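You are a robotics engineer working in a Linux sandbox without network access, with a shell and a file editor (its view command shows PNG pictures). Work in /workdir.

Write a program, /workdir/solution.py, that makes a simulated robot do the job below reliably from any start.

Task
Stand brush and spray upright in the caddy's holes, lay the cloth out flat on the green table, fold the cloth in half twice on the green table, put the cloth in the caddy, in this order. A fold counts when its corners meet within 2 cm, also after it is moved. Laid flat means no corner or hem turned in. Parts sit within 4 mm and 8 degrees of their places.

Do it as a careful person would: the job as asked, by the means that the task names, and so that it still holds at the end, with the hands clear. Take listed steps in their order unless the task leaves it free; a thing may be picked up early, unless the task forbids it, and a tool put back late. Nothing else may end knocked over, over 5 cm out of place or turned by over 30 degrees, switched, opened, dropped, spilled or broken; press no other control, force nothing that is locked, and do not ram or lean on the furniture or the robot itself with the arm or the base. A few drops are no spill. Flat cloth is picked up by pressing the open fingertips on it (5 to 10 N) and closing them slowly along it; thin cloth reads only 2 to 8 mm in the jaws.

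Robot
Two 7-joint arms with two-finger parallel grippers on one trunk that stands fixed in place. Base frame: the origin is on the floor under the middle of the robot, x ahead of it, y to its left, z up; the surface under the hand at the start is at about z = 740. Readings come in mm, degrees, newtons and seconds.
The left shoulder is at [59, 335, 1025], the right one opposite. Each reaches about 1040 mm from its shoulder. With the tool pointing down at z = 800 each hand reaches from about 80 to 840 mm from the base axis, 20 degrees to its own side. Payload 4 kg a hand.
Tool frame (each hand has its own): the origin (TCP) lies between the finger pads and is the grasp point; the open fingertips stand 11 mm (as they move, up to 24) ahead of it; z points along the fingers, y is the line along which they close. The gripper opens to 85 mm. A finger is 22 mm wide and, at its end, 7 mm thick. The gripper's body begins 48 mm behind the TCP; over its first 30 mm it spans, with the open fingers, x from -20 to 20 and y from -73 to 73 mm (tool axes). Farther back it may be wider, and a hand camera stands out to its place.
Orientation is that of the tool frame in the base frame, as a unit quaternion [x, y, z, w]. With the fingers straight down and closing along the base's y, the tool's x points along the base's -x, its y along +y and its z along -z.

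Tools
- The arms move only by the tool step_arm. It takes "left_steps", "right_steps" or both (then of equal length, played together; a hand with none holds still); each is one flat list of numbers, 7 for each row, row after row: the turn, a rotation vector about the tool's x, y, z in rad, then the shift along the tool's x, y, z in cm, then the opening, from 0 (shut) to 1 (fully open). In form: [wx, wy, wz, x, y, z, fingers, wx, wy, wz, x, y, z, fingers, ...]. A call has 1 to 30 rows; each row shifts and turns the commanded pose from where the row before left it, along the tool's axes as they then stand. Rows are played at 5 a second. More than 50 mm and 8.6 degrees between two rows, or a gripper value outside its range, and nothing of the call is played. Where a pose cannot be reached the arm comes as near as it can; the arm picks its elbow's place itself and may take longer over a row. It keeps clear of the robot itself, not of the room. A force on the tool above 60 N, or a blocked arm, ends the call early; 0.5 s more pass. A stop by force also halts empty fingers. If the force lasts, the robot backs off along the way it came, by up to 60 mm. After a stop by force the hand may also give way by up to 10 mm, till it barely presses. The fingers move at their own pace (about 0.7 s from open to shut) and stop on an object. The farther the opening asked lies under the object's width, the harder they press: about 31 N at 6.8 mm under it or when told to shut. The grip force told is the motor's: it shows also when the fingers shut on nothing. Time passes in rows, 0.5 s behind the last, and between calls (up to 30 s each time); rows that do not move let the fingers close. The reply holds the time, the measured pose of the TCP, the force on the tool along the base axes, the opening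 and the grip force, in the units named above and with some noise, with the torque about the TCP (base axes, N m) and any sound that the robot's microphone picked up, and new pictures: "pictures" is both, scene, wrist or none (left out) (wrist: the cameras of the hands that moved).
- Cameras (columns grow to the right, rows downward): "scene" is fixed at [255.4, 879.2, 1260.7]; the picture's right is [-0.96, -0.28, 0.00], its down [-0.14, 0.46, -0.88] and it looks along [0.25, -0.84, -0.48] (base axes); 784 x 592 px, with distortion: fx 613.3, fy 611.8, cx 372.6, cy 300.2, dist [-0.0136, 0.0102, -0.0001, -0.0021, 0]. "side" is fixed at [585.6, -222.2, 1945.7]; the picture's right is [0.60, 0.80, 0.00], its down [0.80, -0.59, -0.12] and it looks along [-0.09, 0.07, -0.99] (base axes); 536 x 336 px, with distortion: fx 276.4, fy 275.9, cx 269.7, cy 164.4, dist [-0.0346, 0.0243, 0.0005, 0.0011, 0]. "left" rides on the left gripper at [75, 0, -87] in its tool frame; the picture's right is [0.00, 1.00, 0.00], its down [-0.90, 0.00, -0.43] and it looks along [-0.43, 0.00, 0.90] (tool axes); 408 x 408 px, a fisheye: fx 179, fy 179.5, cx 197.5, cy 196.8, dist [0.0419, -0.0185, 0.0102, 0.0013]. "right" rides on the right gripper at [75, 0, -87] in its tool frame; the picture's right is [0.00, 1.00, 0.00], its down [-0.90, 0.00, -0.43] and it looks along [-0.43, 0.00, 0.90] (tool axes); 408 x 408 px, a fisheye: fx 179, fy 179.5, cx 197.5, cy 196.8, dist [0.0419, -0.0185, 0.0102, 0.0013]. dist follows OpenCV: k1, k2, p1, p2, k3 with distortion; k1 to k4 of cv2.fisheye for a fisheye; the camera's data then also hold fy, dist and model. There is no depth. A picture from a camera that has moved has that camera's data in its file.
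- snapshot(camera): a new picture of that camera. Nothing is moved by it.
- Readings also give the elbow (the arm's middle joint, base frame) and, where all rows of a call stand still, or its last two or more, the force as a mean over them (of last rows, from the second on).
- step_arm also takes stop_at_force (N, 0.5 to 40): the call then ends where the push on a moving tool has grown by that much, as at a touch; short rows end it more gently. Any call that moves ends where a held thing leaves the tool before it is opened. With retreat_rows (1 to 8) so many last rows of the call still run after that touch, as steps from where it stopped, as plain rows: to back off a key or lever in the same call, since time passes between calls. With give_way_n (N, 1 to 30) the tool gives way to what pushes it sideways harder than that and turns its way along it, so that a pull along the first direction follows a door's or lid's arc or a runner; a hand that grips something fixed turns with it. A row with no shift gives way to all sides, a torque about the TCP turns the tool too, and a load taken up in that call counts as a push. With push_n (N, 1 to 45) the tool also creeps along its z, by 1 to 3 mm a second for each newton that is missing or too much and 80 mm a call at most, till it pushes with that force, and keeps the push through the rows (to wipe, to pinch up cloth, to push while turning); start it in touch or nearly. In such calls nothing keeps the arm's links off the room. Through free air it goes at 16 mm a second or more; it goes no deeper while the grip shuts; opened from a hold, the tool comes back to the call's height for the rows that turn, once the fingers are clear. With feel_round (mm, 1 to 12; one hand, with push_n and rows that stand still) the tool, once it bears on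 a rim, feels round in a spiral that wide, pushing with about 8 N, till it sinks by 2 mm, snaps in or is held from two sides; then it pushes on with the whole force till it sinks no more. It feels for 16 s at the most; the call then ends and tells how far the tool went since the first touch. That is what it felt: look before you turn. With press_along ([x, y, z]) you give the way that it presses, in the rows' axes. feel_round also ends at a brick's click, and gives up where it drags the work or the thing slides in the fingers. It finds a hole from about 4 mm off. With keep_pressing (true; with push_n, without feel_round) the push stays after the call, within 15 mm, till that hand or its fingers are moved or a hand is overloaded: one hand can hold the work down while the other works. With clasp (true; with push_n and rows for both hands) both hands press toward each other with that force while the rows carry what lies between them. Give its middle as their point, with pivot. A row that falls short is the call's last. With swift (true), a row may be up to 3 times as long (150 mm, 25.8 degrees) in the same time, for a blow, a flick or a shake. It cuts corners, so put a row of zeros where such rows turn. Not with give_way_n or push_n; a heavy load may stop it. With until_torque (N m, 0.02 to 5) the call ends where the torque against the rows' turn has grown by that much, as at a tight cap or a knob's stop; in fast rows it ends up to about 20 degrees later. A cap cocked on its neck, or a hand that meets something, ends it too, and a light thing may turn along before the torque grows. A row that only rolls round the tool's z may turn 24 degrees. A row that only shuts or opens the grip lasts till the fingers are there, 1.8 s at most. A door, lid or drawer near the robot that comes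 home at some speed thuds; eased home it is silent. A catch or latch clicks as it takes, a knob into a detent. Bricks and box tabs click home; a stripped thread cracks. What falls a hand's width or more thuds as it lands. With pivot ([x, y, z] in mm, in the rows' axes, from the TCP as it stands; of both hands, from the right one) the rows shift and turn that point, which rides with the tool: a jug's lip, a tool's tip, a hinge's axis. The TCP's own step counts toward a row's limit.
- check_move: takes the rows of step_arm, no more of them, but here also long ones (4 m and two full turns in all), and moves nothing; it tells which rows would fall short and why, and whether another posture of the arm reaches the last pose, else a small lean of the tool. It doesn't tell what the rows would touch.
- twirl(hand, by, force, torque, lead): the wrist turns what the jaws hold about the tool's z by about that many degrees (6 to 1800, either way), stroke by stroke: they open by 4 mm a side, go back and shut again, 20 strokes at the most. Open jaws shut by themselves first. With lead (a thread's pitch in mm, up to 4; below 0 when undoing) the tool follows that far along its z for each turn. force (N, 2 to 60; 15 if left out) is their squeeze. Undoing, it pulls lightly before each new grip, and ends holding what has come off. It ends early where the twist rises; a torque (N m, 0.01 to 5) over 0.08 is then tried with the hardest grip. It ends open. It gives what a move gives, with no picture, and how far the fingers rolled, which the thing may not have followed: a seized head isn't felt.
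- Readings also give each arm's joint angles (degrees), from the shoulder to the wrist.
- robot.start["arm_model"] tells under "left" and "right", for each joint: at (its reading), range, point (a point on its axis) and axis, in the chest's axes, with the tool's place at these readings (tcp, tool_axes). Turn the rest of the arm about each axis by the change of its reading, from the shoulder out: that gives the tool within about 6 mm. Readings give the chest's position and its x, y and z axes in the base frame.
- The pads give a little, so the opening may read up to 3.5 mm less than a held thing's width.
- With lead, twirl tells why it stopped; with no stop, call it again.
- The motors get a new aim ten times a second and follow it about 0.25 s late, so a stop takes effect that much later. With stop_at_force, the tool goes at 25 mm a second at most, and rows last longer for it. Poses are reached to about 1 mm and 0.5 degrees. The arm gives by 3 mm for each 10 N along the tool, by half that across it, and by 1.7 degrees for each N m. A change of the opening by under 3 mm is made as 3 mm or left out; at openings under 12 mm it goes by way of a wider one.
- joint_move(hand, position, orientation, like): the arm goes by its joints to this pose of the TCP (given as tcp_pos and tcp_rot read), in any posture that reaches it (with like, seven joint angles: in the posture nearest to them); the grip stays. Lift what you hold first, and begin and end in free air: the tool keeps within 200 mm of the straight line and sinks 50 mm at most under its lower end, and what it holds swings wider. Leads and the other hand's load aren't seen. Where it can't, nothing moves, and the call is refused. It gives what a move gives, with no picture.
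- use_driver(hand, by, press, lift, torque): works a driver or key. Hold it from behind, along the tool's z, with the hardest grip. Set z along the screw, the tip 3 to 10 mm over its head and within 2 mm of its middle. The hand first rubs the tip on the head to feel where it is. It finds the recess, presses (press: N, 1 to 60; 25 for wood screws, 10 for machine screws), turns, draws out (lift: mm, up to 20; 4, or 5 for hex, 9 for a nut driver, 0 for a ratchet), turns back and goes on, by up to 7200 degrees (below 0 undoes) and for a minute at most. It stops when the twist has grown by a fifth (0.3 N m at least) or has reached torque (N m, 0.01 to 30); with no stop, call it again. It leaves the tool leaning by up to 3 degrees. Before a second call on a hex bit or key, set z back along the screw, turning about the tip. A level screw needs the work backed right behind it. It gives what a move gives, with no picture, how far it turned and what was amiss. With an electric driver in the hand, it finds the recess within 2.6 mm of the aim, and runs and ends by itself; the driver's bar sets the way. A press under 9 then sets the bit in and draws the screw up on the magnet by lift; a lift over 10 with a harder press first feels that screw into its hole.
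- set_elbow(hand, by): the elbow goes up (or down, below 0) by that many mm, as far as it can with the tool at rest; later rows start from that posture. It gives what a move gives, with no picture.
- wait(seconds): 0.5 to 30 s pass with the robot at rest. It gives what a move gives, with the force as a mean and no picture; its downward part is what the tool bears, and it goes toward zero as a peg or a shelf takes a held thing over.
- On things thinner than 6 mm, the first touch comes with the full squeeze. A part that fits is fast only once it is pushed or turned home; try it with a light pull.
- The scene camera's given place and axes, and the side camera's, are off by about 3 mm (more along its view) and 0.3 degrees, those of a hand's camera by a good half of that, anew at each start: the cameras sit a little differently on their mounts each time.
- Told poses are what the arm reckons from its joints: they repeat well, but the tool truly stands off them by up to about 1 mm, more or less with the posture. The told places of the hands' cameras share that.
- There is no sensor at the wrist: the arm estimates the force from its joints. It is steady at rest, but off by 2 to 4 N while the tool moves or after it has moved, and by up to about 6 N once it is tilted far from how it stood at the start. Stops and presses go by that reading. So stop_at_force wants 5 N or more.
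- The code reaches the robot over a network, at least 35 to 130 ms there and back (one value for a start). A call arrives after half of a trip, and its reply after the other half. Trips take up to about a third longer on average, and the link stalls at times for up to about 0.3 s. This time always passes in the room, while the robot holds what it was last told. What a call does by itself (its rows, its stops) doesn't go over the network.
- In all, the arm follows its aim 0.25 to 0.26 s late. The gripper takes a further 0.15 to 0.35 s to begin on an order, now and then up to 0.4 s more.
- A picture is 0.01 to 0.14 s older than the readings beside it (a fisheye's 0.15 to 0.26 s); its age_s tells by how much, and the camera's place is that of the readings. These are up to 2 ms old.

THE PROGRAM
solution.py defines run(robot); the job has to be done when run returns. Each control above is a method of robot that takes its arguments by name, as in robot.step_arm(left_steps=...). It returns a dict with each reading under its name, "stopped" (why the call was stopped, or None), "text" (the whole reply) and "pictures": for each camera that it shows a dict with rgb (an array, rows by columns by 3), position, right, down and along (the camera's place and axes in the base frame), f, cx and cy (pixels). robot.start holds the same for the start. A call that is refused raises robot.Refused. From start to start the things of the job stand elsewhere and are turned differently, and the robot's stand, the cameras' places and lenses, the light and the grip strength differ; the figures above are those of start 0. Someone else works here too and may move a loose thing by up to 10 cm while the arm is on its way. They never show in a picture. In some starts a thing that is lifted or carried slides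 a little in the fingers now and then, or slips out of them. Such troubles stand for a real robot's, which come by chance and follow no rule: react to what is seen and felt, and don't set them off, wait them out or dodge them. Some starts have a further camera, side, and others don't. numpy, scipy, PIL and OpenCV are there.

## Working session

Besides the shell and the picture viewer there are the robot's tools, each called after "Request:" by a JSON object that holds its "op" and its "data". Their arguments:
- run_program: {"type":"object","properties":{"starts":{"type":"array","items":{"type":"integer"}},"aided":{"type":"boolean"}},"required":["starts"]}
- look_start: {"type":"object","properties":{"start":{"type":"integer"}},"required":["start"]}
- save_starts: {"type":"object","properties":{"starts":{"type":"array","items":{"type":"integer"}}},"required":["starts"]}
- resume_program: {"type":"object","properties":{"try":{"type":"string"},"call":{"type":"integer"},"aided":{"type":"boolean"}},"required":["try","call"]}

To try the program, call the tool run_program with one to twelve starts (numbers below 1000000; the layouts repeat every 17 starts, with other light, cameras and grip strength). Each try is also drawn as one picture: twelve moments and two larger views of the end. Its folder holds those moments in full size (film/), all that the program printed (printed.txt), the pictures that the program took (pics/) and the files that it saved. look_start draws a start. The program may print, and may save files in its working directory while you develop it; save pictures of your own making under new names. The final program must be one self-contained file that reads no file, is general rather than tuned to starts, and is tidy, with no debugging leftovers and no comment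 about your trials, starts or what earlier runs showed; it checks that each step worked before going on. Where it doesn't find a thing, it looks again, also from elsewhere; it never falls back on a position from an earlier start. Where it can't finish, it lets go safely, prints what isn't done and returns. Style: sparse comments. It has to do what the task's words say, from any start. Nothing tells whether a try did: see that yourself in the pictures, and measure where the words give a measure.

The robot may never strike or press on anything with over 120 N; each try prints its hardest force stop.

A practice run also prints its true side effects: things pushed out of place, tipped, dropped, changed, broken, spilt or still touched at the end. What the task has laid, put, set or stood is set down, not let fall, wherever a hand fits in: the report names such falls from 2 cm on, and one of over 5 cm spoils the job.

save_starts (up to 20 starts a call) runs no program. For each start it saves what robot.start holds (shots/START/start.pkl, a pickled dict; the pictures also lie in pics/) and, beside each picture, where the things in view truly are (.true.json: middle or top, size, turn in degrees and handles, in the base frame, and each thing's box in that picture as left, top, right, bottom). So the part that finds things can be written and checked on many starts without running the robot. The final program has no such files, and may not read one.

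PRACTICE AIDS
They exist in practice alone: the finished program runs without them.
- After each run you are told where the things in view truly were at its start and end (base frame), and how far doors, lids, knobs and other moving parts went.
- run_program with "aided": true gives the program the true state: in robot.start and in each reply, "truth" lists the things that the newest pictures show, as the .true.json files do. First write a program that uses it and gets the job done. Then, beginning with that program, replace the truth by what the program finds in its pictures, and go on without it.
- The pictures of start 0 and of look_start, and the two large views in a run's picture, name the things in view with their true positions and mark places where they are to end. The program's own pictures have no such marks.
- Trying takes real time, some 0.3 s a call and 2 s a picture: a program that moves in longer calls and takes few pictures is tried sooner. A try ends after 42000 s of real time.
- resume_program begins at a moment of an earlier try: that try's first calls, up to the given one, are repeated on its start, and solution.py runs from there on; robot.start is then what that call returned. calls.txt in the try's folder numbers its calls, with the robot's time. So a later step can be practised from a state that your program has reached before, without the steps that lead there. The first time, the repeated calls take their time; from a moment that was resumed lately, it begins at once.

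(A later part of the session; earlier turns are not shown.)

```bash
cd /workdir/dev; cat dbg.py hands.py items.py job.py; cat ../mx.sh ../sx.sh
```

```text
import time as _time, pickle as _pickle, os as _os
_LOG = open("log.txt", "a")
_N = [0]
SHOW = []
_T0 = _time.time()
try:
    K = int(_os.getcwd().split("start")[-1].split("_")[0])
except ValueError:
    K = 0
np.set_printoptions(precision=1, suppress=True, linewidth=200)


def log(*a):
    print(*[("%.2f" % x if isinstance(x, float) else x) for x in a], file=_LOG, flush=True)


def T(rb, name):
    return rb.things.get(name) or {"top": [0, 0, 0], "centre": [0, 0, 0], "tilt": None}


def true_item(rb, item):
    t = T(rb, "dusting brush" if item.name == "brush" else "screen spray")
    return t["centre"], t["tilt"]


class Spy:
    def __init__(self, robot):
        self._r, self.start, self.Refused = robot, robot.start, robot.Refused
        self.n, self.t, self.things = 0, 0, {}
        self.learn(robot.start)

    def learn(self, r):
        for t in (r.get("truth") or []):
            if "centre" in t or t["name"] != "caddy":
                self.things[t["name"]] = t
        self.cloth = self.things.get("cloth")

    def __getattr__(self, name):
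        f = getattr(self._r, name)

        def call(**k):
            r = f(**k)
            self.n += 1
            self.t = r.get("time", self.t)
            if name == "snapshot":
                self.learn(r)
            elif name != "check_move":
                extra = [l for l in r["text"].split("\n") if not l.startswith(("left_", "right_", "chest", "time")) and "joints allow" not in l]
                hs = [h for h in HANDS if h + "_steps" in k or k.get("hand") == h]
                log(f"  #{self.n} t={self.t}", {a: b for a, b in k.items() if not a.endswith("steps")} or "",
                    *[f"| {h[0]} {r[h+'_tcp_pos']} F{r[h+'_force']} w{r[h+'_width']} g{r[h+'_grasp_force']} j{[round(j) for j in r[h+'_joint angles']]}" for h in hs], *[e[:220] for e in extra])
            return r
        return call


def note(job, tag, s=None, marks=(), lines=()):
    rb = job.robot
    t = rb.cloth
    _N[0] += 1
    log(f"== {_N[0]:02d} {tag} call={rb.n} t={rb.t} real={_time.time()-_T0:.0f}", "" if not t else f"true {[[round(x) for x in c] for c in t['own_corners']]} top {t['top_z']} open {t['lies_open']}")
    if SHOW:
        ims = []
        for f, m, tips in SHOW:
            im = np.ascontiguousarray(np.clip(f, 0, 255).astype(np.uint8)[..., ::-1])
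            cv2.drawContours(im, cv2.findContours(m.astype(np.uint8), cv2.RETR_EXTERNAL, cv2.CHAIN_APPROX_NONE)[0], -1, (0, 255, 255), 1)
            for c in tips:
                cv2.circle(im, (int(c[0]), int(c[1])), 5, (0, 0, 255), 1)
            ims.append(im)
        cv2.imwrite(f"{_N[0]:02d}_{tag}.png", np.hstack(ims))
        SHOW.clear()
    if s is not None:
        im = np.ascontiguousarray(np.clip(s.image * 1.2, 0, 255).astype(np.uint8)[..., ::-1])
        px = lambda p: tuple(int(round(x)) for x in (np.array(p[:2]) - s.origin)[::-1])
        if s.area:
            for q in s.corners:
                cv2.circle(im, px(q.tip), 4, (0, 0, 255) if q.worth > 0.5 else (0, 200, 255) if q.worth > 0.15 else (128, 128, 128), 1)
            log("     area %.3f whole %s" % (s.area / 9e4, s.whole), *[f"[{q.tip} a{q.angle:.0f} r{q.runs} b{q.blunt:.1f} w{q.worth:.2f}]" for q in s.corners if q.worth > 0.1])
        for c in (t["own_corners"] if t else []):
            cv2.drawMarker(im, px(c), (255, 255, 255), cv2.MARKER_CROSS, 7)
        for a, b, c in lines:
            cv2.circle(im, px(a), 6, (255, 0, 255), 2)
            cv2.arrowedLine(im, px(b), px(c), (255, 0, 255), 2)
        for g, y in marks:
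            d = toward(y[0])
            for sg in (1, -1):
                cv2.line(im, px(g + perp(d) * sg * 17 - d * 11), px(g + perp(d) * sg * 17 + d * 11), (255, 0, 255), 3)
        cv2.imwrite(f"{_N[0]:02d}_{tag}.png", im[::-1, ::-1])


# ---------------------------------------------------------------- what all steps share

class Trouble(Exception):
    pass


class Bench(Arms):
    """The robot at its table."""
    caddy = None

    def tip(self, h):
        return self.p[h] + TIP * self.R[h][:, 2]

    def holds(self, h):
        return self.w[h] == 0 and self.width(h) > 0.5

    def on_table(self, xy, margin=0):
        return self.near + margin < xy[0] < self.far - margin and self.right + margin < xy[1] < self.left - margin

    def park(self, h):
        at = vec(400, self.mid + OUT[h] * 330, TOP + 300)
        return to(at, vec(pick_yaw(h, at, 180 + OUT[h] * 60, now=self.a[h][0]), 0, 0))

    def camera_over(self, h, xy, height, yaw):
        return tip_to(h, P(xy + toward(yaw) * 75, TOP + height - 87 - TIP), yaw, 85)

    def rise(self, hands, height):
        low = {h: to(P(self.p[h], TOP + height)) for h in hands if self.p[h][2] < TOP + height - 10}
        return [low] if low else []

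    def raise_elbows(self):
        for h in HANDS:
            if abs(self.last[h + "_joint angles"][2]) > 15:
                self.read(self.robot.set_elbow(hand=h, by=200))

    def untangle(self, h):
        """Bring an empty arm whose wrist has flipped or whose elbow has sunk back to its plain posture."""
        joints = self.last[h + "_joint angles"]
        if joints[5] < 0 or abs(joints[2]) > 50:
            self.move(*self.rise([h], 110), {h: self.park(h)})
            try:
                reply = self.robot.joint_move(hand=h, position=self.p[h].tolist(), like=[5 * OUT[h], 10, 0, 100, 0, 70, -90],
                                              orientation=Rot.from_matrix(pose_rot((INWARD[h], 0, 0))).as_quat().tolist())
            except self.robot.Refused:
                return
            self.a[h] = vec(INWARD[h], 0, 0)
            self.read(reply)

    def look_around(self, turn=0):
        """Pictures of the whole table, from other places at each turn."""
        x, y = ((530, 0), (620, 60), (440, -50))[turn % 3]
        self.move(*self.rise(HANDS, 220), {"left": self.camera_over("left", vec(x - 30, y + 200), 470, 270),
                                           "right": self.camera_over("right", vec(x, y - 320), 470, 90)}, REST)
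        self.sights = [Sight(self.look(name)) for name in ("right", "left", "scene")]

    def find_caddy(self, sights, again=False):
        """Finds the caddy anew, or with again only where it seems moved; gives the picture that shows it."""
        for sight in sights:
            if again and share_seen([sight], self.caddy.solids()) > 0.85:
                return sight
            caddy = self.caddy and self.caddy.refit(sight)
            if not caddy or share_seen([sight], caddy.solids()) < 0.8:
                caddy = Caddy.find(sight, (self.near, self.far, self.right, self.left))
            if caddy:
                self.caddy, self.mid = caddy, max(0, caddy.centre[1] + Caddy.HALF + 215)
                return sight

    def find_fixtures(self):
        for turn in range(3):
            self.look_around(turn)
            edges = find_table(self.sights[:2])
            if edges:
                self.near, self.far, self.right, self.left = edges
                sight = self.find_caddy(self.sights[:2])
                if sight:
                    break
        else:
            raise Trouble("the table or the caddy is not to be seen")
        bores = {side: find_hole(sight.cam, self.caddy.hole(side), np.arange(11, 20, 0.5))[1] for side in (1, -1)}
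        narrow = min(bores, key=bores.get)
        self.side = {BRUSH: narrow, SPRAY: -narrow}
        log("table", edges, "caddy", self.caddy.centre, self.caddy.yaw, bores, "true", T(self.robot, "green table")["top"], T(self.robot, "caddy")["centre"])  #D


# ---------------------------------------------------------------- brush and spray

CARRY = 48.0


def gap_to_line(p, a, b):
    return norm(a + (b - a) * np.clip((p - a) @ (b - a) / (norm(b - a) ** 2 + 1e-9), 0, 1) - p)


class ItemWork(Bench):
    def locate(self, item):
        for turn in range(4):
            x = item.find(self.sights, self.on_table) if self.sights else None
            if x is not None:
                return x
            self.look_around(turn)
        raise Trouble(f"the {item.name} is not to be seen")

    def neighbours(self, item):
        return [x[:2] for k, x in self.places.items() if k is not item]

    def setting_yaw(self, h, item):
        yaw = self.caddy.yaw + 90 * self.side[item]
        return pick_yaw(h, self.caddy.hole(self.side[item]), yaw, 360)

    def stance(self, h, item, xy):
        """Yaw and lean for taking an upright thing from above, clear of its neighbour."""
        def worth(a):
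            d = toward(a[0])
            room = min([max(abs((n - xy) @ d) - 20 - a[1], abs((n - xy) @ perp(d)) - 65) for n in self.neighbours(item)] + [45])
            return room - a[1] - abs(a[0] - self.setting_yaw(h, item)) / 20
        ways = [vec(yaw, lean, 0) for yaw in range(0, 360, 10) for lean in range(0, 41, 8) if yaw_margin(h, xy, yaw) > 25
                and all(in_reach(h, P(xy, TOP + z), (yaw, lean, 0)) for z in (50, 145))]
        if not ways:
            raise Trouble(f"the {item.name} is out of reach")
        return max(ways, key=worth)

    def close_look(self, h, item, x, pose):
        """Hover over a thing till it is seen where it was expected; pose gives the hand's angles for a place."""
        for _ in range(4):
            a = pose(x)
            self.move(*self.rise([h], 170), {h: to(P(x, TOP + 170), a, 85)}, REST)
            self.sights = [Sight(self.look(h))]
            seen = item.find(self.sights, self.on_table)
            log("   hover", item.name, x, "->", seen, "true", true_item(self.robot, item))  #D
            if seen is None or len(seen) != len(x):
                return None
            x, moved = seen, norm(seen[:2] - x[:2])
            if moved < 15:
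                return x

    def take(self, h, item, xy):
        """Grip an upright thing; gives where its foot is in the tool's frame, as the camera sees it."""
        xy = self.close_look(h, item, xy, lambda xy: self.stance(h, item, xy))
        if xy is None:
            return None
        a, wide = self.a[h].round(), 2 * item.radius + 28
        self.move({h: to(P(xy, TOP + 150), a, wide)})
        stopped = self.move({h: to(P(xy, TOP + item.grip), a)}, stop_at_force=9)["stopped"]
        sight = Sight(self.look(h), gripping=True)
        seen = item.foot_seen(sight.cam, P(xy, TOP))[:2]
        log("   at grip", xy, "->", seen, share_seen([sight], item.solids(P(seen, TOP))), "true", true_item(self.robot, item))  #D
        if not stopped and norm(seen - xy) < 7 and share_seen([sight], item.solids(P(seen, TOP))) > 0.5:
            self.move({h: to(w=2 * item.radius + 4)}, {h: to(w=2 * item.radius - 9), "rows": 2})
            if self.grips(h, item):
                sight = Sight(self.look(h), gripping=True)
                seen = item.foot_seen(sight.cam, P(self.p[h], TOP))
                log("   gripped", self.p[h], "->", seen, "true", true_item(self.robot, item))  #D
                self.seating = item.slip_seen(sight, seen, self.R[h][:, 1])[0]
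                return self.R[h].T @ (seen - self.p[h])
        self.move({h: to(w=wide)}, {"rows": 2}, *self.rise([h], 170))

    def grips(self, h, item):
        return self.w[h] < 2 * item.radius and -5 < self.width(h) - 2 * item.radius < 10

    def carry(self, h, item, xy, a):
        """Take the held thing to a place, low over the table and round its neighbour."""
        here, z = self.p[h][:2], TOP + CARRY + item.grip
        routes = [[xy]] + [[n + toward(k) * 100, xy] for n in self.neighbours(item) for k in range(0, 360, 20)]

        def cost(route):
            legs = list(zip([here] + route, route))
            room = min([gap_to_line(n, *leg) for n in self.neighbours(item) for leg in legs] + [66])
            return sum(norm(q - p) for p, q in legs) - 20 * room + 500 * (not self.on_table(route[0], 20))
        route = min(routes, key=cost)
        turns = [self.a[h] + (a - self.a[h]) * (k + 1) / len(route) for k in range(len(route))]
        self.move({h: to(P(here, z))}, *[{h: to(P(p, z), turn)} for p, turn in zip(route, turns)], REST, speed=150)
        return self.grips(h, item)

    def has_slipped(self, h, item, foot, sight):
        seating, share = item.slip_seen(sight, self.p[h] + self.R[h] @ foot, self.R[h][:, 1])
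        log("   slip", seating - self.seating, share, true_item(self.robot, item))  #D
        return share < 0.45 or (np.abs(seating - self.seating) > (11, 9)).any()

    def sight_hole(self, h, item, foot):
        """Carry the thing beside its hole and find the hole from straight above."""
        lean, side = round(self.a[h][1]), self.side[item]
        for _ in range(4):
            hole, yaw = self.caddy.hole(side), self.setting_yaw(h, item)
            if not self.carry(h, item, hole + toward(yaw) * 56, vec(yaw, lean, 0)):
                return None
            sight = Sight(self.look(h), gripping=True)
            if self.has_slipped(h, item, foot, sight):
                return None
            if not self.find_caddy([sight]):
                self.find_caddy([Sight(self.look(name)) for name in (other(h), "scene")])
            elif norm(self.caddy.hole(side) - hole) < 12:
                xy, _, clearness = find_hole(sight.cam, self.caddy.hole(side), item.bore + np.arange(-0.75, 0.8, 0.25))
                log("   hole", hole, "->", xy, float(_), clearness, "true", vec(*T(self.robot, "caddy")["centre"][:2]) + vec(107.5, 40 * self.side[item]), true_item(self.robot, item))  #D
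                if clearness > 0.2:
                    return xy
        return None

    def seat(self, h, item, hole, foot):
        """Lower the thing into the hole; where it lands on the rim, lift it and try beside."""
        floor, d = TOP + Caddy.FLOOR, toward(self.a[h][0])

        def shift(xy, z):
            return {h: to(P(xy, z) - self.R[h] @ foot)}

        def now():
            return self.p[h] + self.R[h] @ foot
        self.move(shift(hole, TOP + CARRY), REST, speed=120)
        beside = sorted(((1.5 * i, 1.7 * (j + i % 2 / 2)) for i in range(-3, 4) for j in range(-2, 2)),
                        key=lambda p: math.hypot(p[0], 1.3 * p[1]))
        aim = hole
        for ahead, left in beside[1:16]:
            self.move(shift(aim, floor - 3), stop_at_force=6)
            log("   seat height", now()[2] - floor, "at", now()[:2] - hole)  #D
            if now()[2] < floor + 22 or not self.grips(h, item):
                break
            self.move(shift(hole + d * ahead + perp(d) * left, now()[2] + 4))
            aim = now()
        return now()[2] < floor + 22 and self.grips(h, item)

    def set_down(self, h, item, foot, a):
        """Stand the held thing on a free part of the table and let it go."""
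        def shift(z):
            return {h: to(P(spot, TOP + z) - pose_rot(a) @ foot, a)}
        spots = [vec(x, self.mid + y) for x in (640, 690) for y in (-60, -130, 10)]
        spot = max(spots, key=lambda p: min([norm(p - n) for n in self.neighbours(item)] + [150]))
        self.move(*self.rise([h], 240), {other(h): to(vec(300, OUT[other(h)] * 420, TOP + 360))})
        self.move(shift(160), shift(55), speed=150)
        if self.grips(h, item):
            self.move(shift(-8), stop_at_force=6)
        clear = self.p[h] - self.R[h][:, 2] * 60
        self.move({h: to(w=85)}, {"rows": 3}, {h: to(clear)}, {h: to(P(clear, TOP + 230))}, speed=150)

    def stand_up(self, h, item, x):
        """Take a lying thing across its middle, turn it upright and stand it on the table."""
        def pose(x):
            return vec(pick_yaw(h, x[:2], x[2] + 180, 360), -20, 0)
        x = self.close_look(h, item, x, pose)
        if x is None:
            return
        a, (foot, axis) = pose(x), item.pose(x)
        tip = P(foot + axis * 62, TOP + 7)
        self.move({h: to(tip + UP * 30 - TIP * pose_rot(a)[:, 2], a, 2 * item.radius + 26)})
        self.move({h: to(tip - TIP * pose_rot(a)[:, 2], a)}, stop_at_force=9)
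        self.move({h: to(w=2 * item.radius - 9)}, {"rows": 3})
        if self.grips(h, item):
            self.set_down(h, item, self.R[h].T @ (foot - self.p[h]), vec(205, 70, 0))

    def in_hole(self, item, sights):
        solids = item.solids(P(self.caddy.hole(self.side[item]), TOP + Caddy.FLOOR), sunk=Caddy.BLOCK - Caddy.FLOOR)
        log("   in hole?", item.name, share_seen(sights, solids), true_item(self.robot, item))  #D
        return share_seen(sights, solids) > 0.28

    def stand_in_hole(self, item, h="right"):
        for _ in range(6):
            x = self.places[item] = self.locate(item)
            note(self, item.name)  #D
            if len(x) == 3:
                self.stand_up(h, item, x)
            else:
                foot = self.take(h, item, x)
                hole = None if foot is None else self.sight_hole(h, item, foot)
                if hole is not None and self.seat(h, item, hole, foot):
                    self.move({h: to(w=2 * item.radius + 16)}, {"rows": 2}, *self.rise([h], 180), {h: to(w=85)}, REST, speed=150)
                    sights = [Sight(self.look(h))]
                    self.find_caddy(sights)
                    if self.in_hole(item, sights):
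                        self.places[item] = hole
                        return
                elif self.grips(h, item):
                    self.set_down(h, item, foot, self.a[h].copy())
            self.sights = []
        raise Trouble(f"the {item.name} does not stand in its hole")


# ---------------------------------------------------------------- the job

class Job(ItemWork, Smoothing, Folding):
    STEPS = ("stand the brush in the caddy", "stand the spray in the caddy", "lay the cloth out flat",
             "fold the cloth in half", "fold the cloth a second time", "put the cloth in the caddy")
    done = 0
    cap = 340  #D

    def stage(self, s):
        """How many of the cloth's four steps its outline bears out."""
        corners, stray = s.quad()
        sides = np.sort(np.linalg.norm(corners - np.roll(corners, 1, 0), axis=1))
        skew = abs(norm(corners[0] - corners[2]) - norm(corners[1] - corners[3]))
        tc = np.array(self.robot.cloth["own_corners"]) if self.robot.cloth else np.zeros((4, 3))  #D
        gaps = np.sort([norm(tc[i] - tc[j]) for i in range(4) for j in range(i)]).round()  #D
        log("   stage? area %.3f stray %.1f skew %.1f whole %s" % (s.area / SIDE ** 2, stray, skew, s.whole), sides, "gaps", gaps, "open", self.robot.cloth and self.robot.cloth["lies_open"])  #D
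        if not s.whole:
            return 0
        if s.area > 0.6 * SIDE ** 2: log("   slack", [round(SIDE - norm(p - q)) for p, _, q in s.chords()[::2]], [round(b[2]) for b in s.blunt_corners()])  #D
        if s.area > 0.945 * SIDE ** 2 and stray < 10 and skew < 20:
            shortest = min(norm(end - start) for end, _, start in s.chords())
            return int(shortest > SIDE - 14 - 2 * self.relaid and all(missing < 6 for *_, missing in s.blunt_corners()))
        if sides[0] > 142 and sides[1] < 167 and SIDE - 18 < sides[2] and sides[3] < SIDE + 12 and stray < 10:
            return 2
        if sides[0] > 135 and sides[3] < 171 and stray < 20:
            return 4 if all(self.caddy.room(p) < 0 for p in corners) else 3
        return 0

    def stand_items(self):
        self.raise_elbows()
        self.find_fixtures()
        self.places = {item: self.locate(item) for item in (BRUSH, SPRAY)}
        sights = self.sights
        for item in self.places:
            self.sights = sights
            self.stand_in_hole(item)
            self.done += 1

    def do_cloth(self, stage=0):
        at = vec(480, self.mid + 120 * (not stage))
        for _ in range(80):
            s = self.survey(at, (1.5, 3, 6, 10)[stage])
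            seen = self.stage(s)
            stage = seen if seen <= stage + 1 else 0
            self.done = 2 + stage
            if stage == 4 or self.robot.t > self.cap:  #D
                note(self, "end%d" % stage, s)  #D
                if stage < 4: raise Trouble("cap")  #D
            if stage == 4:
                return
            stroke = self.pick_stroke(s)
            if stroke:
                note(self, "wipe", s, lines=[stroke[:3]])  #D
                log("   stroke", "%d@%d" % (stroke[3], heading(stroke[2] - stroke[1])))  #D
                self.smooth(*stroke)
                at, stage = s.centre, 0
                continue
            (self.open_out, self.halve, self.quarter, self.stow)[stage](s)
            self.put_down()
            at = (vec(self.near + 270, self.mid), vec(self.near + 180, self.mid), vec(self.near + 130, self.mid + 20), self.caddy.centre)[stage]
        raise Trouble("the cloth would not take its shape")

    def check_items(self):
        """Look at the caddy once more, and stand anew what has left its hole."""
        for item in (BRUSH, SPRAY):
            sights = [Sight(self.look("right"))]
            if not (self.find_caddy(sights) and self.in_hole(item, sights)):
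                self.sights = []
                self.stand_in_hole(item)

    def clear_hands(self):
        self.put_down()
        self.move(*self.rise(HANDS, 200), {h: self.park(h) for h in HANDS})


def run(robot):
    robot = Spy(robot)  #D
    job = Job(robot)
    try:
        job.stand_items()
        job.do_cloth()
        job.check_items()
        job.clear_hands()
    except Trouble as e:
        log("TROUBLE", e)
    log("end real", _time.time() - _T0, "t", robot.t, "done", job.done)  #D
#!/bin/sh
cd /workdir; ./mk.sh base.py motion.py geom.py shape.py see.py hang.py dbg.py hands.py items.py cloth.py job.py xb.py "$@"
#!/bin/sh
cd /workdir; d=$(ls -d runs/* | tail -1); date; echo $d; grep -v '^  #' $d/log.txt | cut -c1-230; grep '^  #' $d/log.txt | grep -i 'stopped\|short' | cut -c1-30,200-500; cp $d/close.png $d/plans.png /tmp/ 2>/dev/null
```

```bash
cd /workdir/dev; cat xb.py offline.py mock7.py; cat ../b3.py ../crop.py; ls ../runs | tail -40
```

```text
class X(Job):
    def setup(self, tb):
        self.near, self.far, self.right, self.left = tb[0] - 345, tb[0] + 345, tb[1] - 440, tb[1] + 440
        self.caddy = Caddy(tb[0] - 190, tb[1] - 290, 0)
        self.mid = max(0, self.caddy.centre[1] + 107.5 + 215)
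        self.tiles = []

    def tc(self):
        return np.array(self.robot.cloth["own_corners"], float)

    def by_place(self):
        """near-right, far-right, far-left, near-left"""
        c = self.tc()
        m = c.mean(0)
        return c[np.argsort([heading(p - m) for p in c])]

    def close_up(self, tag, hands=HANDS, scene=None):
        for h in hands:
            cam = self.look(h)
            u, v = cam.project(self.tip(h)).astype(int)
            im = cv2.resize(cv2.getRectSubPix(cam.rgb, (150, 120), (float(u), float(v - 15))), None, fx=1.6, fy=1.6, interpolation=cv2.INTER_CUBIC)
            cv2.putText(im, tag + " " + h[0], (2, 12), 0, 0.45, (255, 255, 0), 1)
            self.tiles.append(im)
        if scene is not None:
            cam = self.look("scene")
            u, v = cam.project(scene)
            im = cv2.resize(cv2.getRectSubPix(cam.rgb, (300, 240), (float(u), float(v))), (240, 192), interpolation=cv2.INTER_AREA)
            cv2.putText(im, tag, (2, 12), 0, 0.45, (255, 255, 0), 1)
            self.tiles.append(im)
        c = self.tc()
        log("--", tag, "t", self.robot.t, "open", self.robot.cloth["lies_open"], "top", self.robot.cloth["top_z"], c.astype(int).tolist(),
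            *[f"{h[0]}: w{self.width(h)} rel{min((p - self.tip(h) for p in c), key=norm)}" for h in hands])
        self.save()

    def plan(self, tag, xy, z=1.5, h="left"):
        s = self.view(h, vec(*xy), z=z)
        c = self.tc()
        im = s.image.astype(np.uint8).copy()
        for p in c:
            cv2.drawMarker(im, tuple(int(x) for x in (p[:2] - s.origin)[::-1]), (255, 0, 0), cv2.MARKER_CROSS, 5)
        im = cv2.getRectSubPix(im, (480, 384), tuple(float(x) for x in (s.centre - s.origin)[::-1]))[::-1, ::-1].copy()
        cv2.putText(im, tag, (2, 12), 0, 0.45, (255, 255, 0), 1)
        self.plans = getattr(self, "plans", []) + [im]
        log("-- PLAN", tag, "t", self.robot.t, "open", self.robot.cloth["lies_open"], "top", self.robot.cloth["top_z"], c.astype(int).tolist())
        self.stage(s)
        self.save()
        return s

    def save(self):
        for name, tiles, n in (("close", self.tiles, 6), ("plans", getattr(self, "plans", []), 3)):
            if tiles:
                t = tiles + [np.zeros_like(tiles[0])] * (-len(tiles) % min(n, len(tiles)))
                cv2.imwrite(name + ".png", np.vstack([np.hstack(t[k:k + n]) for k in range(0, len(t), n)])[..., ::-1])

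    def pinch2(self, grips, push=7, last=8, lift=3.5, approach=70, pile=0):
        """grips: hand -> (xy, angles, width)"""
        def at(height):
            return {h: to(P(xy, TOP + height) - (TIP - 13 * (w / 85) ** 2.6) * pose_rot(a)[:, 2], a, w) for h, (xy, a, w) in grips.items()}
        idle = [h for h in HANDS if not self.holds(h)]
        self.move(*self.rise(idle, approach - 10), {**{h: self.park(h) for h in idle}, **at(approach)}, at(20 + pile), {**at(4 + pile), "speed": 100})
        n = round(max(g[2] for g in grips.values()) / 8) + 1
        self.move(*[{h: to(w=g[2] + (last - g[2]) * t) for h, g in grips.items()} for t in (0, 0, *np.linspace(0, 1, n))], push_n=push)

    def shut(self, hands, lift=3.5):
        self.move({h: to(self.p[h] + UP * lift) for h in hands}, {h: to(w=0) for h in hands})

    def hem(self, ends, inward, depth, width, inset=14, yaws=None, pitch=None):
        d = unit(ends["left"] - ends["right"])
        yaws = yaws or {h: INWARD[h] + heading(d) - 90 for h in HANDS}
        return {h: (ends[h] - OUT[h] * d * inset + inward * depth, vec(yaws[h], (pitch or {}).get(h, 0), 0), width) for h in HANDS}

    def pair(self, pts, height, yaws, lean=0):
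        d = unit(pts["left"] - pts["right"])
        return {h: tip_to(h, P(pts[h], TOP + height), yaws[h], lean=-OUT[h] * d * lean) for h in HANDS}

    def release(self, w=34):
        self.move({h: to(w=w) for h in HANDS}, {"rows": 2}, {h: to(self.p[h] + UP * 30) for h in HANDS}, REST, speed=100)

    def fold_over(self, grips, goals, path, lean=0, speed=130):
        yaws = {h: grips[h][1][0] for h in HANDS}
        self.move(*[self.pair({h: grips[h][0] + (goals[h] - grips[h][0]) * t for h in HANDS}, z, yaws, lean) for t, z in path], speed=speed)

    def abreast2(self, x, span, height, yaws, apart=0, roll=0, y=None, line=90):
        d = toward(line)
        c = vec(x, self.mid if y is None else y)
        return {h: tip_to(h, P(c + OUT[h] * d * span / 2, TOP + height), yaws[h], lean=-OUT[h] * d * apart + perp(d) * roll) for h in HANDS}

    def withdraw(self, hands, w=26):
        self.move({h: to(w=w) for h in hands}, {"rows": 2}, {h: to(self.p[h] - self.R[h][:, 2] * 50) for h in hands}, REST, speed=100)

    def quad4(self, s):
        q = s.quad()[0]
        return q[np.argsort([heading(p - s.centre) for p in q])]
import json,glob,sys,os,pickle
for f in ('base','motion','geom','shape','see'): exec(open(f'/workdir/dev/{f}.py').read())
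np.set_printoptions(precision=1, suppress=True, linewidth=200)
def loadcam(png):
    d=json.load(open(png[:-4]+'.json')); d['rgb']=cv2.imread(png)[...,::-1]; return Cam(d)
def truth(s):
    T={}
    for f in glob.glob(f'/workdir/shots/{s}/pics/*.true.json'):
        for t in json.load(open(f))['things']:
            if 'centre' in t or t['name']!='caddy': T[t['name']]=t
    return T
def pic_of(d,call):
    snaps=[int(l.split()[0]) for l in open(d+'/calls.txt') if l.strip().endswith('snapshot')]
    pics=[p for p in sorted(glob.glob(d+'/pics/*.png'),key=lambda p:int(os.path.basename(p).split('_')[0])) if not os.path.basename(p).startswith('000')]
    return pics[snaps.index(call)]
import re
def surveys(d,tags='first|end\\d|relay-?1|wipe|halve|quarter|stow'):
    """(number, tag, cam, box, true corners, open) of each survey in a run folder"""
    L=open(d+'/log.txt').read()
    e=[int(x) for x in re.search(r'table \((.*?)\)',L).group(1).split(',')]
    snaps=[int(l.split()[0]) for l in open(d+'/calls.txt') if l.strip().endswith('snapshot')]
    pics=[p for p in sorted(glob.glob(d+'/pics/*.png'),key=lambda p:int(os.path.basename(p).split('_')[0])) if not os.path.basename(p).startswith('000')]
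    for m in re.finditer(r'== (\d+) (%s) call=(\d+) .*true (\[.*\]\]) top (\S+) open (\S+)'%tags,L):
        k=max(i for i,x in enumerate(snaps) if x<=int(m.group(3)))
        yield m.group(1),m.group(2),pics[k-1],(e[0]-40,e[1],e[2],e[3]+40),np.array(eval(m.group(4)),float),float(m.group(6))
import sys,os
os.makedirs('/tmp/mk_start0',exist_ok=True); os.chdir('/tmp/mk_start0')
if os.path.exists('log.txt'): os.remove('log.txt')
exec(open('/workdir/solution.py').read())
sys.path.insert(0,'/workdir/dev'); import mock, json, glob
k=int(sys.argv[1]); variant=sys.argv[2]; K=int(sys.argv[3]) if len(sys.argv)>3 else 0
TT={t['name']:t for f in glob.glob(f'/workdir/shots/{k}/pics/*.true.json') for t in json.load(open(f))['things']}
tb=TT['green table']['top']
BLUE=(55,120,200)
def sq(c,a,b,turn=0):
    d=toward(turn); return [P(vec(*c)+d*i*a/2+perp(d)*j*b/2,741.5) for i,j in ((1,1),(-1,1),(-1,-1),(1,-1))]
class Script:
    n=0
    def held(s,m,h): return 4.0
    def polys(s,m,cam):
        hi=[h for h in HANDS if m.w[h]==0 and m.p[h][2]>1200]
        if hi:
            t=m.p[hi[0]]+24*m.R[hi[0]][:,2]; return [([t,t+vec(60,0,-250),t+vec(0,0,-400),t+vec(-60,0,-250)],BLUE)]
        if any(m.w[h]==0 for h in HANDS) and s.n==1:
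            x=max(345,job.near+60); return [([vec(x,job.mid+200,741),vec(x+210,job.mid+10,741),vec(x,job.mid-180,741)],BLUE)]
        mid=job.mid; N=job.near
        c=vec(N+210,mid) if variant!='n' else vec(max(325,N+85)+150,mid)
        turn={'a':8,'r':-12,'s':0,'n':5}[variant]
        seq=[None,sq((430,200 if variant!='r' else -60),150,120,20)]+[sq(c,280,315,turn) if variant!='s' else sq(c,315,280,turn)]*7+[
             sq((N+250 if variant!='n' else 520,mid),314,314,2),sq((N+170,mid),155,315),sq((N+110,mid+20),156,156),sq(job.caddy.centre,155,155)]
        return [(seq[s.n],BLUE)]
sc=Script(); rb=Spy(mock.Mock(k,Cam,sc)); rb.cloth=None; rb.learn=lambda r:None
def jm(hand,position,orientation,like):
    log('JOINT MOVE',hand,np.round(rb._r.arm[hand].q)); a=rb._r.arm[hand]; a.q=np.array(like,float); rb._r.R[hand]=Rot.from_quat(orientation).as_matrix(); a.go(rb._r.p[hand],rb._r.R[hand]); return rb._r.reply()
rb._r.joint_move=jm
job=Job(rb); job.stowed=False
job.near,job.far,job.right,job.left=tb[0]-345,tb[0]+345,tb[1]-440,tb[1]+440
job.caddy=Caddy(tb[0]-190,tb[1]-290,0); job.mid=max(0,job.caddy.centre[1]+107.5+215)
job.find_caddy=lambda s,again=False:True
job.move({"left": job.camera_over("left", vec(500, 200), 470, 270),"right": job.camera_over("right", vec(530, -320), 470, 90)})
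sv=job.survey
def survey(at,z):
    sc.n+=1; return sv(at,z)
job.survey=survey
job.cap=1e9; job.last_held=vec(1,0)
job.do_cloth()
print('table',tb,'t',rb.t)
for l in open('log.txt'):
    if 'MOCK' in l: print('   ',l.split('|')[0][:14],l[l.index('MOCK'):].strip())
    elif l.startswith('==') or 'JOINT' in l or 'moved' in l: print(l.split()[2] if l.startswith('==') else l.strip(),end=' ')
print()
import sys,re,glob
for f in sorted(glob.glob(f'/workdir/runs/{sys.argv[1]}_start*/log.txt'),key=lambda f:int(f.split('start')[1].split('/')[0])):
    k=f.split('start')[1].split('/')[0]
    if len(sys.argv)>2 and k not in sys.argv[2:]: continue
    out=[]; on=False
    for l in open(f):
        l=l.strip()
        if l.startswith('stage?'):
            on=True
            m=re.match(r'stage\? area (\S+) stray (\S+) skew (\S+) whole (\S+) \[(.*)\] gaps \[(.*)\] open (\S+)',l)
            a=float(m.group(1)); g=[round(float(x)) for x in m.group(6).split()]
            out.append('\n A%.2f'%a+('' if a<0.2 else ' st%.0f'%float(m.group(2)))+(' sk%.0f'%float(m.group(3)) if float(m.group(3))>18 and a>0.9 else '')+(' %s'%[round(float(x)) for x in m.group(5).split()] if 0.23<a<0.6 else '')+(' gaps%s'%(g if g[-1]<90 else g[:2]) if g[1]<45 and a>0.2 else '')+('' if m.group(4)=='True' else ' NOTWHOLE'))
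        elif not on: continue
        elif l.startswith('slack'):
            a,b=re.findall(r'\[(.*?)\]',l); a=a.replace(',','').split(); b=[int(x) for x in b.split(',')]
            out.append(','.join(a[:3])+'|'+','.join(a[3:])+(' B%d'%max(b) if max(b)>5 else ''))
        elif l.startswith('=='):
            p=l.split(); out.append(f"{p[1]}{p[2]}" + (f"#{p[3][5:]}" if p[2] not in('hang','hung','wipe') else ''))
        elif l.startswith('#'):
            m=re.search(r'j\[[^\]]*\] ([a-zA-Z].*)$',l)
            if "'like'" in l: out.append('JM')
            if m:
                t=m.group(1)
                if 'goes on pressing' in t or 'keeps pressing' in t: continue
                out.append('' if 'changed by as much' in t else '!'+l.split()[0]+('LOST' if 'left the tool' in t else ' '+re.sub(r'approached as far as the arm can|hand out of reach|\(1 is at[^)]*\)','',t)[:80]))
        elif l.startswith('area'): pass
        elif l.startswith('tip'): out.append('' if '[' in l else 'NOTIP')
        elif l.startswith('pinched'): out.append('w'+'/'.join('%.1f'%float(x) for x in l.split()[1:]))
        elif l.startswith('taut'): out.append('t%.0f'%float(l.split()[1]))
        else: out.append(l.replace('stroke ','')[:90])
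    print('##',k,' '.join(x for x in out if x).replace(' \n','\n'))
import sys, cv2, numpy as np
# usage: crop.py out cols size files...   crops plan views around the cloth
out, cols, S = sys.argv[1], int(sys.argv[2]), int(sys.argv[3])
ims=[]
for f in sys.argv[4:]:
    im=cv2.imread(f); g=im[...,::-1].astype(np.float32); s=g.sum(-1)+30
    b=(np.minimum((g[...,2]-g[...,1])/s,(g[...,2]-g[...,0])/s-0.04)>0.05).astype(np.uint8)
    n,l,st,c=cv2.connectedComponentsWithStats(b)
    if n>1:
        k=1+np.argmax(st[1:,4]); x,y=st[k,0]+st[k,2]//2, st[k,1]+st[k,3]//2
    else: x,y=im.shape[1]//2,im.shape[0]//2
    im=cv2.copyMakeBorder(im,250,250,250,250,0)[y+15:y+485,x+15:x+485]
    im=cv2.resize(im,(S,S),interpolation=cv2.INTER_AREA)
    cv2.putText(im,f.split('start')[-1][:-4],(3,12),0,0.42,(0,0,255),1); ims.append(im)
while len(ims)%cols: ims.append(np.zeros_like(ims[0]))
cv2.imwrite(out,np.vstack([np.hstack(ims[i:i+cols]) for i in range(0,len(ims),cols)]))
print(len(ims))
016_start32
016_start33
016_start34
016_start35
017_start24
018_start24
019_start24
020_start24
021_start24
022_start24
023_start24
024_start24
025_start24
026_start24
027_start24
028_start36
028_start37
028_start38
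028_start39
028_start40
028_start41
028_start42
028_start43
028_start44
028_start45
028_start51
028_start52
029_start24
030_start53
030_start54
030_start55
030_start56
030_start57
030_start58
030_start59
030_start60
030_start61
030_start62
030_start63
030_start64
```

```bash
cd /workdir; python3 b3.py 030; grep -n "in hole" -B3 -A3 runs/030_start60/log.txt | tail -30 | cut -c1-250
```

```text
## 53 
 A0.17 03first#36 w4.3 04hang 05hang t358 06tent#62 w2.3 t244
 A0.49 st55 [8, 236, 309, 432] 07first#74 w2.9 08hang 09hang t306 10tent#101 w1.6 t251
 A0.78 st29 NOTWHOLE 11wipe 61@96
 A0.78 st30 30,37,10|69,36,37 12wipe 69@-83
 A0.80 st30 32,35,11|60,27,37 B11 13wipe 60@-81
 A0.80 st29 30,34,11|64,27,36 B9 14wipe 30@1
 A0.81 st20 22,32,7|61,31,14 B6 15wipe 22@-5
 A0.83 st16 14,23,6|65,31,8 B6 16wipe 14@-8
 A0.84 st10 12,18,7|66,33,6 B6 17wipe 33@-89
 A0.84 st11 17,23,10|65,26,7 B6 18wipe 23@-5
 A0.85 st6 9,0,7|67,34,12 19wipe 34@92
 A0.86 st10 11,5,10|65,30,9 20end0#175 TROUBLE cap end real 3446.49 t 344.30 done 2
## 54 
 A0.23 st41 03first#38 w6.1 04hang 05hang t357 06tent#68 w2.4 t258
 A0.92 st29 sk30 11,17,22|28,6,7 B21 07wipe 64@131
 A0.69 st26 12,39,126|47,19,8 B68 08wipe 126@15 !#87 left , : row 10 (row 10: the arm would meet the other arm; short by 11.0 mm and 
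 A0.69 st25 10,37,124|47,20,8 B67 09wipe 124@-164
 A0.69 st25 12,37,121|47,22,7 B63 10wipe 121@15
 A0.71 st24 10,35,110|48,18,8 B27 11wipe 110@14
 A0.71 st23 11,34,106|50,15,7 B29 12wipe 106@-165
 A0.76 st47 9,11,7|117,55,13 B6 13wipe 117@-96
 A0.87 st18 1,20,42|28,16,9 14wipe 42@9
 A0.92 st11 sk24 8,12,8|24,17,5 15wipe 24@89
 A0.95 st7 8,10,7|4,6,5 16wipe 8@0
 A0.95 st6 sk22 3,8,5|12,10,6 17relay1#132 w2.4/2.7
 A0.82 st12 51,57,49|2,6,6 18wipe 51@-2
 A0.93 st9 sk25 6,10,25|3,10,5 19wipe 25@0
 A0.96 st9 5,3,6|8,10,4 20wipe 8@91
 A0.95 st9 13,7,8|4,8,5 21wipe 13@0
 A0.95 st13 8,4,11|7,10,5 22wipe 11@0
 A0.94 st12 8,9,15|11,11,3 23end0#173 TROUBLE cap end real 3060.71 t 352.00 done 2
## 55 
 A0.18 04first#51 w3.2 05hang 06hang 07hang t318 08tent#85 w2.8 t237
 A0.40 st10 [40, 260, 286, 336] 09first#97 w3.5 10hang 11hang 12hang t326 13tent#131 w2.8 t268
 A0.70 st25 115,88,61|7,10,17 14relay-1#143 w2.5/2.5
 A0.80 st10 57,58,48|5,6,8 15wipe 57@-177
 A0.94 st7 16,13,14|4,5,10 16end0#160 TROUBLE cap end real 3781.91 t 351.00 done 2
## 56 
 A0.20 03first#38 w4.8 04hang 05hang t334 06tent#62 w2.4 t257
 A0.87 st29 14,36,20|27,10,16 B23 07wipe 68@129 !#78LOST
 A0.27 st37 [51, 101, 250, 286] NOTWHOLE 08first#82 w2.7 09hang t388 10tent#98 w2.1 t269
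 A0.92 st8 sk28 17,11,18|5,12,16 11wipe 18@0
 A0.93 st7 sk28 16,11,15|7,11,9 12wipe 16@0
 A0.93 st6 sk26 16,10,12|9,11,9 13wipe 12@0
 A0.93 st6 sk24 13,8,12|12,11,8 14wipe 12@-92
 A0.93 st6 13,12,13|5,9,12 15wipe 12@0
 A0.94 st8 12,5,9|7,11,10 16wipe 10@88
 A0.94 st4 15,8,7|8,8,4 17wipe 8@90
 A0.94 st4 sk23 14,10,9|9,8,7 18wipe 14@-177
 A0.94 st4 12,9,8|8,7,9 19wipe 9@-89
 A0.95 st3 sk20 11,7,10|9,7,6 20wipe 11@2
 A0.95 st4 7,7,7|10,7,6 21end1#170 TROUBLE cap end real 3420.20 t 350.10 done 3
## 57 
 A0.15 03first#39 w4.3 04hang 05hang t340 06tent#64 07hang t338 08tent#76 w1.9 !#83LOST t271
 A0.26 st48 [61, 83, 267, 325] NOTWHOLE 09first#90 w1.9 10hang 11hang t325 12tent#116 13hang t354 14tent#128 15hang t345 16tent#140
 A0.52 st43 [118, 182, 238, 348] 17first#144 w2.4 18hang t401 19tent#161 w2.9 t270
 A0.85 st15 44,30,34|8,17,16 20end0#173 TROUBLE cap end real 4082.06 t 372.70 done 2
## 58 
 A0.18 03first#39 w3.7 04hang 05hang t310 06tent#64 w2.4 t269
 A0.87 st25 23,49,39|-1,2,14 07wipe 39@-4
 A0.97 st5 7,5,7|3,4,6 08halve#82 moved!
 A0.96 st5 6,7,8|4,6,8 09wipe 8@-4
 A0.97 st4 6,3,4|-1,7,10 10wipe 10@84
 A0.97 st6 6,7,5|-1,4,8 11wipe 8@-95
 A0.98 st4 -1,7,7|0,1,2 12halve#105 moved!
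 A0.97 st4 1,8,8|0,2,3 13wipe 8@-7
 A0.97 st3 1,0,5|4,5,5 14halve#116 moved!
 A0.97 st4 2,1,6|4,6,7 15halve#121 moved!
 A0.96 st4 2,2,7|4,8,6 16wipe 8@84
 A0.98 st5 2,6,5|-1,-3,3 17halve#132 moved!
 A0.97 st6 4,7,6|1,-2,3 18halve#137 moved!
 A0.97 st6 3,7,6|1,-1,3 19halve#142 moved!
 A0.97 st5 4,8,7|1,-1,4 20wipe 8@173
 A0.98 st4 2,3,4|3,1,3 21halve#153 moved!
 A0.97 st4 3,4,4|4,4,5 22halve#158 moved!
 A0.97 st4 4,5,5|4,4,4 23halve#163 moved!
 A0.96 st4 4,5,5|4,5,5 24halve#168 moved!
 A0.96 st4 4,6,5|4,3,4 25halve#173 moved!
 A0.96 st4 4,5,4|4,4,3 26halve#178 moved!
 A0.97 st4 4,5,5|3,5,5 27halve#183 moved!
 A0.97 st4 5,5,4|5,4,5 28end1#188 TROUBLE cap end real 2771.26 t 343.50 done 3
## 59 
 A0.21 st43 NOTWHOLE 03first#38 w3.0 04hang t339 05tent#55 w1.5 !#60LOST
 A0.23 st53 06first#67 w3.0 07hang 08hang t337 09tent#92 w2.2 t266
 A0.84 st13 71,43,13|-1,13,14 10wipe 71@4
 A0.93 st7 10,12,12|1,12,14 11wipe 12@3
 A0.95 st6 8,7,5|3,11,11 12wipe 8@4
 A0.94 st7 8,8,9|4,13,10 13wipe 10@-85
 A0.94 st7 6,9,10|3,10,5 14wipe 9@3
 A0.95 st7 5,3,7|2,11,7 15wipe 11@-86
 A0.95 st5 9,5,7|2,3,7 16wipe 9@-175
 A0.94 st6 16,8,7|1,6,9 17wipe 9@93
 A0.95 st7 16,8,5|1,6,10 18wipe 8@-175
 A0.95 st6 8,9,7|4,7,8 19halve#158 w2.2/3.3
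 A0.48 st8 [138, 157, 315, 319] gaps[7, 10] 20end0#169 TROUBLE cap end real 3305.00 t 340.70 done 2
## 60 
 A0.21 st34 03first#36 w3.9 04hang 05hang t323 06tent#62 w2.7 t259
 A0.75 st13 33,54,66|52,27,20 B11 07wipe 66@3
 A0.85 st14 20,28,68|17,14,11 08wipe 68@173
 A0.89 st12 12,22,64|7,8,12 09wipe 12@-6
 A0.89 st12 8,19,59|10,10,7 10wipe 59@-8
 A0.95 st6 11,2,5|16,9,5 11wipe 16@78
 A0.96 st4 12,7,3|7,5,4 12wipe 12@168
 A0.97 st5 12,6,4|5,3,5 13halve#110 w2.7/2.4
 A0.49 st6 [154, 156, 317, 320] gaps[5, 6] 14quarter#121 w4.5/3.9
 A0.25 st2 [157, 158, 158, 161] gaps[6, 8, 14, 14, 16, 21] 15stow#132 w3.9 16hung
 A0.25 st10 [146, 154, 155, 163] gaps[8, 12, 18, 23, 23, 34] 17end4#146 TROUBLE the brush is not to be seen end real 3187.73 t 320.50 done 6
## 61 
 A0.18 03first#49 w4.9 04hang t313 05tent#65 w2.4 t256
 A0.94 st8 8,9,24|6,3,8 06wipe 24@-2
 A0.96 st4 3,5,14|7,5,2 07wipe 14@-1
 A0.97 st6 5,3,7|7,4,2 08halve#89 w2.7/2.4
 A0.49 st12 [143, 157, 318, 321] gaps[5, 10] 09first#100 w2.7 10hang t369 11tent#117 w2.4 t261
 A0.79 st13 71,63,51|4,5,18 12wipe 71@2
 A0.95 st9 7,7,13|9,10,7 13wipe 13@3
 A0.95 st9 9,6,8|7,12,6 14wipe 9@2
 A0.95 st11 7,6,9|8,12,6 15wipe 8@-86
 A0.96 st11 7,6,10|4,10,5 16wipe 10@-85
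 A0.96 st8 12,8,8|3,3,6 17wipe 8@2
 A0.96 st9 11,4,8|4,5,6 18wipe 11@-177
 A0.96 st9 7,3,8|4,8,6 19end1#171 TROUBLE cap end real 3165.06 t 346.80 done 3
## 62 
 A0.19 03first#37 w2.8 04hang t334 05tent#53 w2.4 t268
 A0.83 st10 80,49,15|5,8,9 06relay1#65 w2.4/2.8
 A0.82 st6 45,52,60|6,6,2 07wipe 60@1
 A0.94 st10 9,7,9|13,12,3 08wipe 9@0
 A0.94 st10 7,8,11|14,13,5 09wipe 14@89
 A0.96 st10 10,7,8|5,9,5 10wipe 10@-1
 A0.94 st13 10,8,9|13,15,6 11wipe 13@-94
 A0.94 st14 12,9,14|3,13,7 12wipe 9@-1
 A0.94 st9 11,6,11|6,15,8 13wipe 8@-88
 A0.95 st6 6,6,14|7,10,4 14wipe 14@179
 A0.93 st10 6,11,30|6,13,5 15wipe 13@87
 A0.96 st6 6,7,16|5,3,3 16relay-1#130 w2.4/2.4
 A0.89 st9 31,31,34|0,5,3 17wipe 34@-178
 A0.96 st8 10,6,16|-1,5,5 18wipe 16@179
 A0.96 st6 8,5,14|-1,6,6 19wipe 8@-179
 A0.96 st6 11,4,10|-1,7,8 20end1#159 TROUBLE cap end real 2993.42 t 340.90 done 3
## 63 
 A0.19 05first#62 w7.3 06hang 07hang t353 08tent#89 w2.4 t251
 A0.82 st26 30,49,42|4,10,46 09wipe 42@0
 A0.94 st5 sk20 16,11,8|5,8,16 10wipe 16@0
 A0.95 st3 5,8,8|5,8,6 11wipe 8@-1 !#117LOST
 A0.95 st4 6,8,10|4,11,9 12wipe 8@-2
 A0.95 st4 4,4,11|6,11,9 13wipe 9@87
 A0.95 st4 7,6,11|5,9,8 14wipe 8@-93
 A0.95 st5 4,9,10|5,7,4 15wipe 10@176
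 A0.95 st6 5,7,12|5,7,7 16halve#145 w2.4/2.4
 A0.49 st6 [150, 156, 315, 319] gaps[7, 8] 17quarter#156 w3.5/8.8
 A0.28 st36 [152, 154, 156, 170] gaps[5, 5, 57, 59, 62, 63] 18end0#167 TROUBLE cap end real 3005.69 t 341.20 done 2
## 64 
 A0.18 03first#39 w8.4 04hang 05hang 06hang 07hang t353 08tent#83 w2.4 t234
 A0.86 st52 9,15,13|59,8,69 B46 09wipe 137@-57 !#99LOST
 A0.34 st63 [50, 218, 241, 252] NOTWHOLE 10first#103 w3.1 11hang t355 12tent#119 w2.8 t270
 A0.74 st21 9,27,44|91,58,7 13relay1#131 w2.4/9.1
 A0.84 st16 35,47,44|11,10,-4 B7 14wipe 44@-1
 A0.85 st17 25,37,27|18,12,11 B7 15wipe 27@0
 A0.83 st17 20,40,39|22,14,12 B7 16end0#154 TROUBLE cap end real 3633.70 t 353.50 done 2
18-  #18 t=30.0 {'stop_at_force': 6} | r [479.3, -292.1, 824.2] F[-0.6, -0.3, 1.1] w27.3 g21.0 j[21, 34, 23, 110, -20, 40, -76] stopped in row 2 (right hand): the force on the tool changed by as much as was asked; the commanded pose now lies on the r
19-   seat height 0.10 at [ 0.1 -0.7]
20-  #19 t=33.6  | r [478.7, -291.9, 920.0] F[0.2, -0.1, 0.3] w85.2 g0.1 j[25, 24, 28, 103, -13, 56, -82]
21:   in hole? brush 0.47 ([479.0, -290.0, 801.0], 0)
22-== 02 spray call=20 t=33.6 real=154 true [[492, 68, 743], [455, 154, 741], [356, 226, 745], [345, 202, 741]] top 802.0 open 0.22
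23-  #21 t=39.8  | r [541.7, -385.7, 909.9] F[0.1, 0.7, 0.9] w85.2 g0.0 j[-18, 32, -17, 90, 11, 59, 88]
24-   hover spray [ 541.1 -385.8] -> [ 551.2 -384.4] true ([553.0, -385.0, 796.0], 0)
--
34-  #31 t=53.9 {'stop_at_force': 6} | r [477.7, -369.1, 811.4] F[0.6, 0.2, 0.6] w33.9 g20.1 j[-16, 35, -15, 110, 15, 37, 81] stopped in row 2 (right hand): the force on the tool changed by as much as was asked; the commanded pose now lies on the row
35-   seat height -0.20 at [0.4 0.4]
36-  #32 t=57.5  | r [477.5, -369.9, 920.2] F[-0.4, -1.2, -1.0] w84.9 g0.1 j[-20, 24, -20, 102, 10, 55, 86]
37:   in hole? spray 0.64 ([478.0, -371.0, 800.0], 0)
38-  #34 t=61.0  | l [404.9, 120.0, 1072.7] F[0.5, -0.1, 0.3] w85.2 g0.1 j[33, 13, 2, 87, 0, 80, -31] | r [399.8, -329.8, 1039.8] F[0.6, 0.4, -0.1] w84.9 g0.1 j[-26, 7, -29, 101, 4, 73, 116]
39-   stage? area 0.215 stray 33.9 skew 86.6 whole True [ 92.9 106.9 172.2 201.1] gaps [ 27.  94. 120. 122. 199. 208.] open 0.22
40-== 03 first call=36 t=61.0 real=261 true [[492, 68, 743], [455, 154, 741], [356, 226, 745], [345, 202, 741]] top 802.0 open 0.22
```

```bash
cd /workdir; ls runs/030_start60 runs/030_start60/pics | head -60; python3 - <<'E'
import cv2,numpy as np,glob
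fs=sorted(glob.glob('/workdir/runs/030_start60/pics/*.png'),key=lambda p:int(p.split('/')[-1].split('_')[0]))
print(fs[-16:])
E
```

```text
runs/030_start60:
03_first.png
04_hang.png
05_hang.png
06_tent.png
07_wipe.png
08_wipe.png
09_wipe.png
10_wipe.png
11_wipe.png
12_wipe.png
13_halve.png
14_quarter.png
15_stow.png
17_end4.png
calls.txt
film
film.png
log.txt
pics
printed.txt
solution.py

runs/030_start60/pics:
000_left.json
000_left.png
000_right.json
000_right.png
000_scene.json
000_scene.png
000_side.json
000_side.png
006_right.json
006_right.png
007_left.json
007_left.png
008_scene.json
008_scene.png
010_right.json
010_right.png
014_right.json
014_right.png
017_right.json
017_right.png
019_right.json
019_right.png
024_right.json
024_right.png
027_right.json
027_right.png
031_right.json
031_right.png
033_right.json
033_right.png
035_right.json
035_right.png
041_right.json
041_right.png
043_left.json
043_left.png
['/workdir/runs/030_start60/pics/172_scene.png', '/workdir/runs/030_start60/pics/176_right.png', '/workdir/runs/030_start60/pics/177_right.png', '/workdir/runs/030_start60/pics/178_right.png', '/workdir/runs/030_start60/pics/180_right.png', '/workdir/runs/030_start60/pics/181_left.png', '/workdir/runs/030_start60/pics/182_scene.png', '/workdir/runs/030_start60/pics/184_right.png', '/workdir/runs/030_start60/pics/185_left.png', '/workdir/runs/030_start60/pics/186_scene.png', '/workdir/runs/030_start60/pics/188_right.png', '/workdir/runs/030_start60/pics/189_left.png', '/workdir/runs/030_start60/pics/190_scene.png', '/workdir/runs/030_start60/pics/192_right.png', '/workdir/runs/030_start60/pics/193_left.png', '/workdir/runs/030_start60/pics/194_scene.png']
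```

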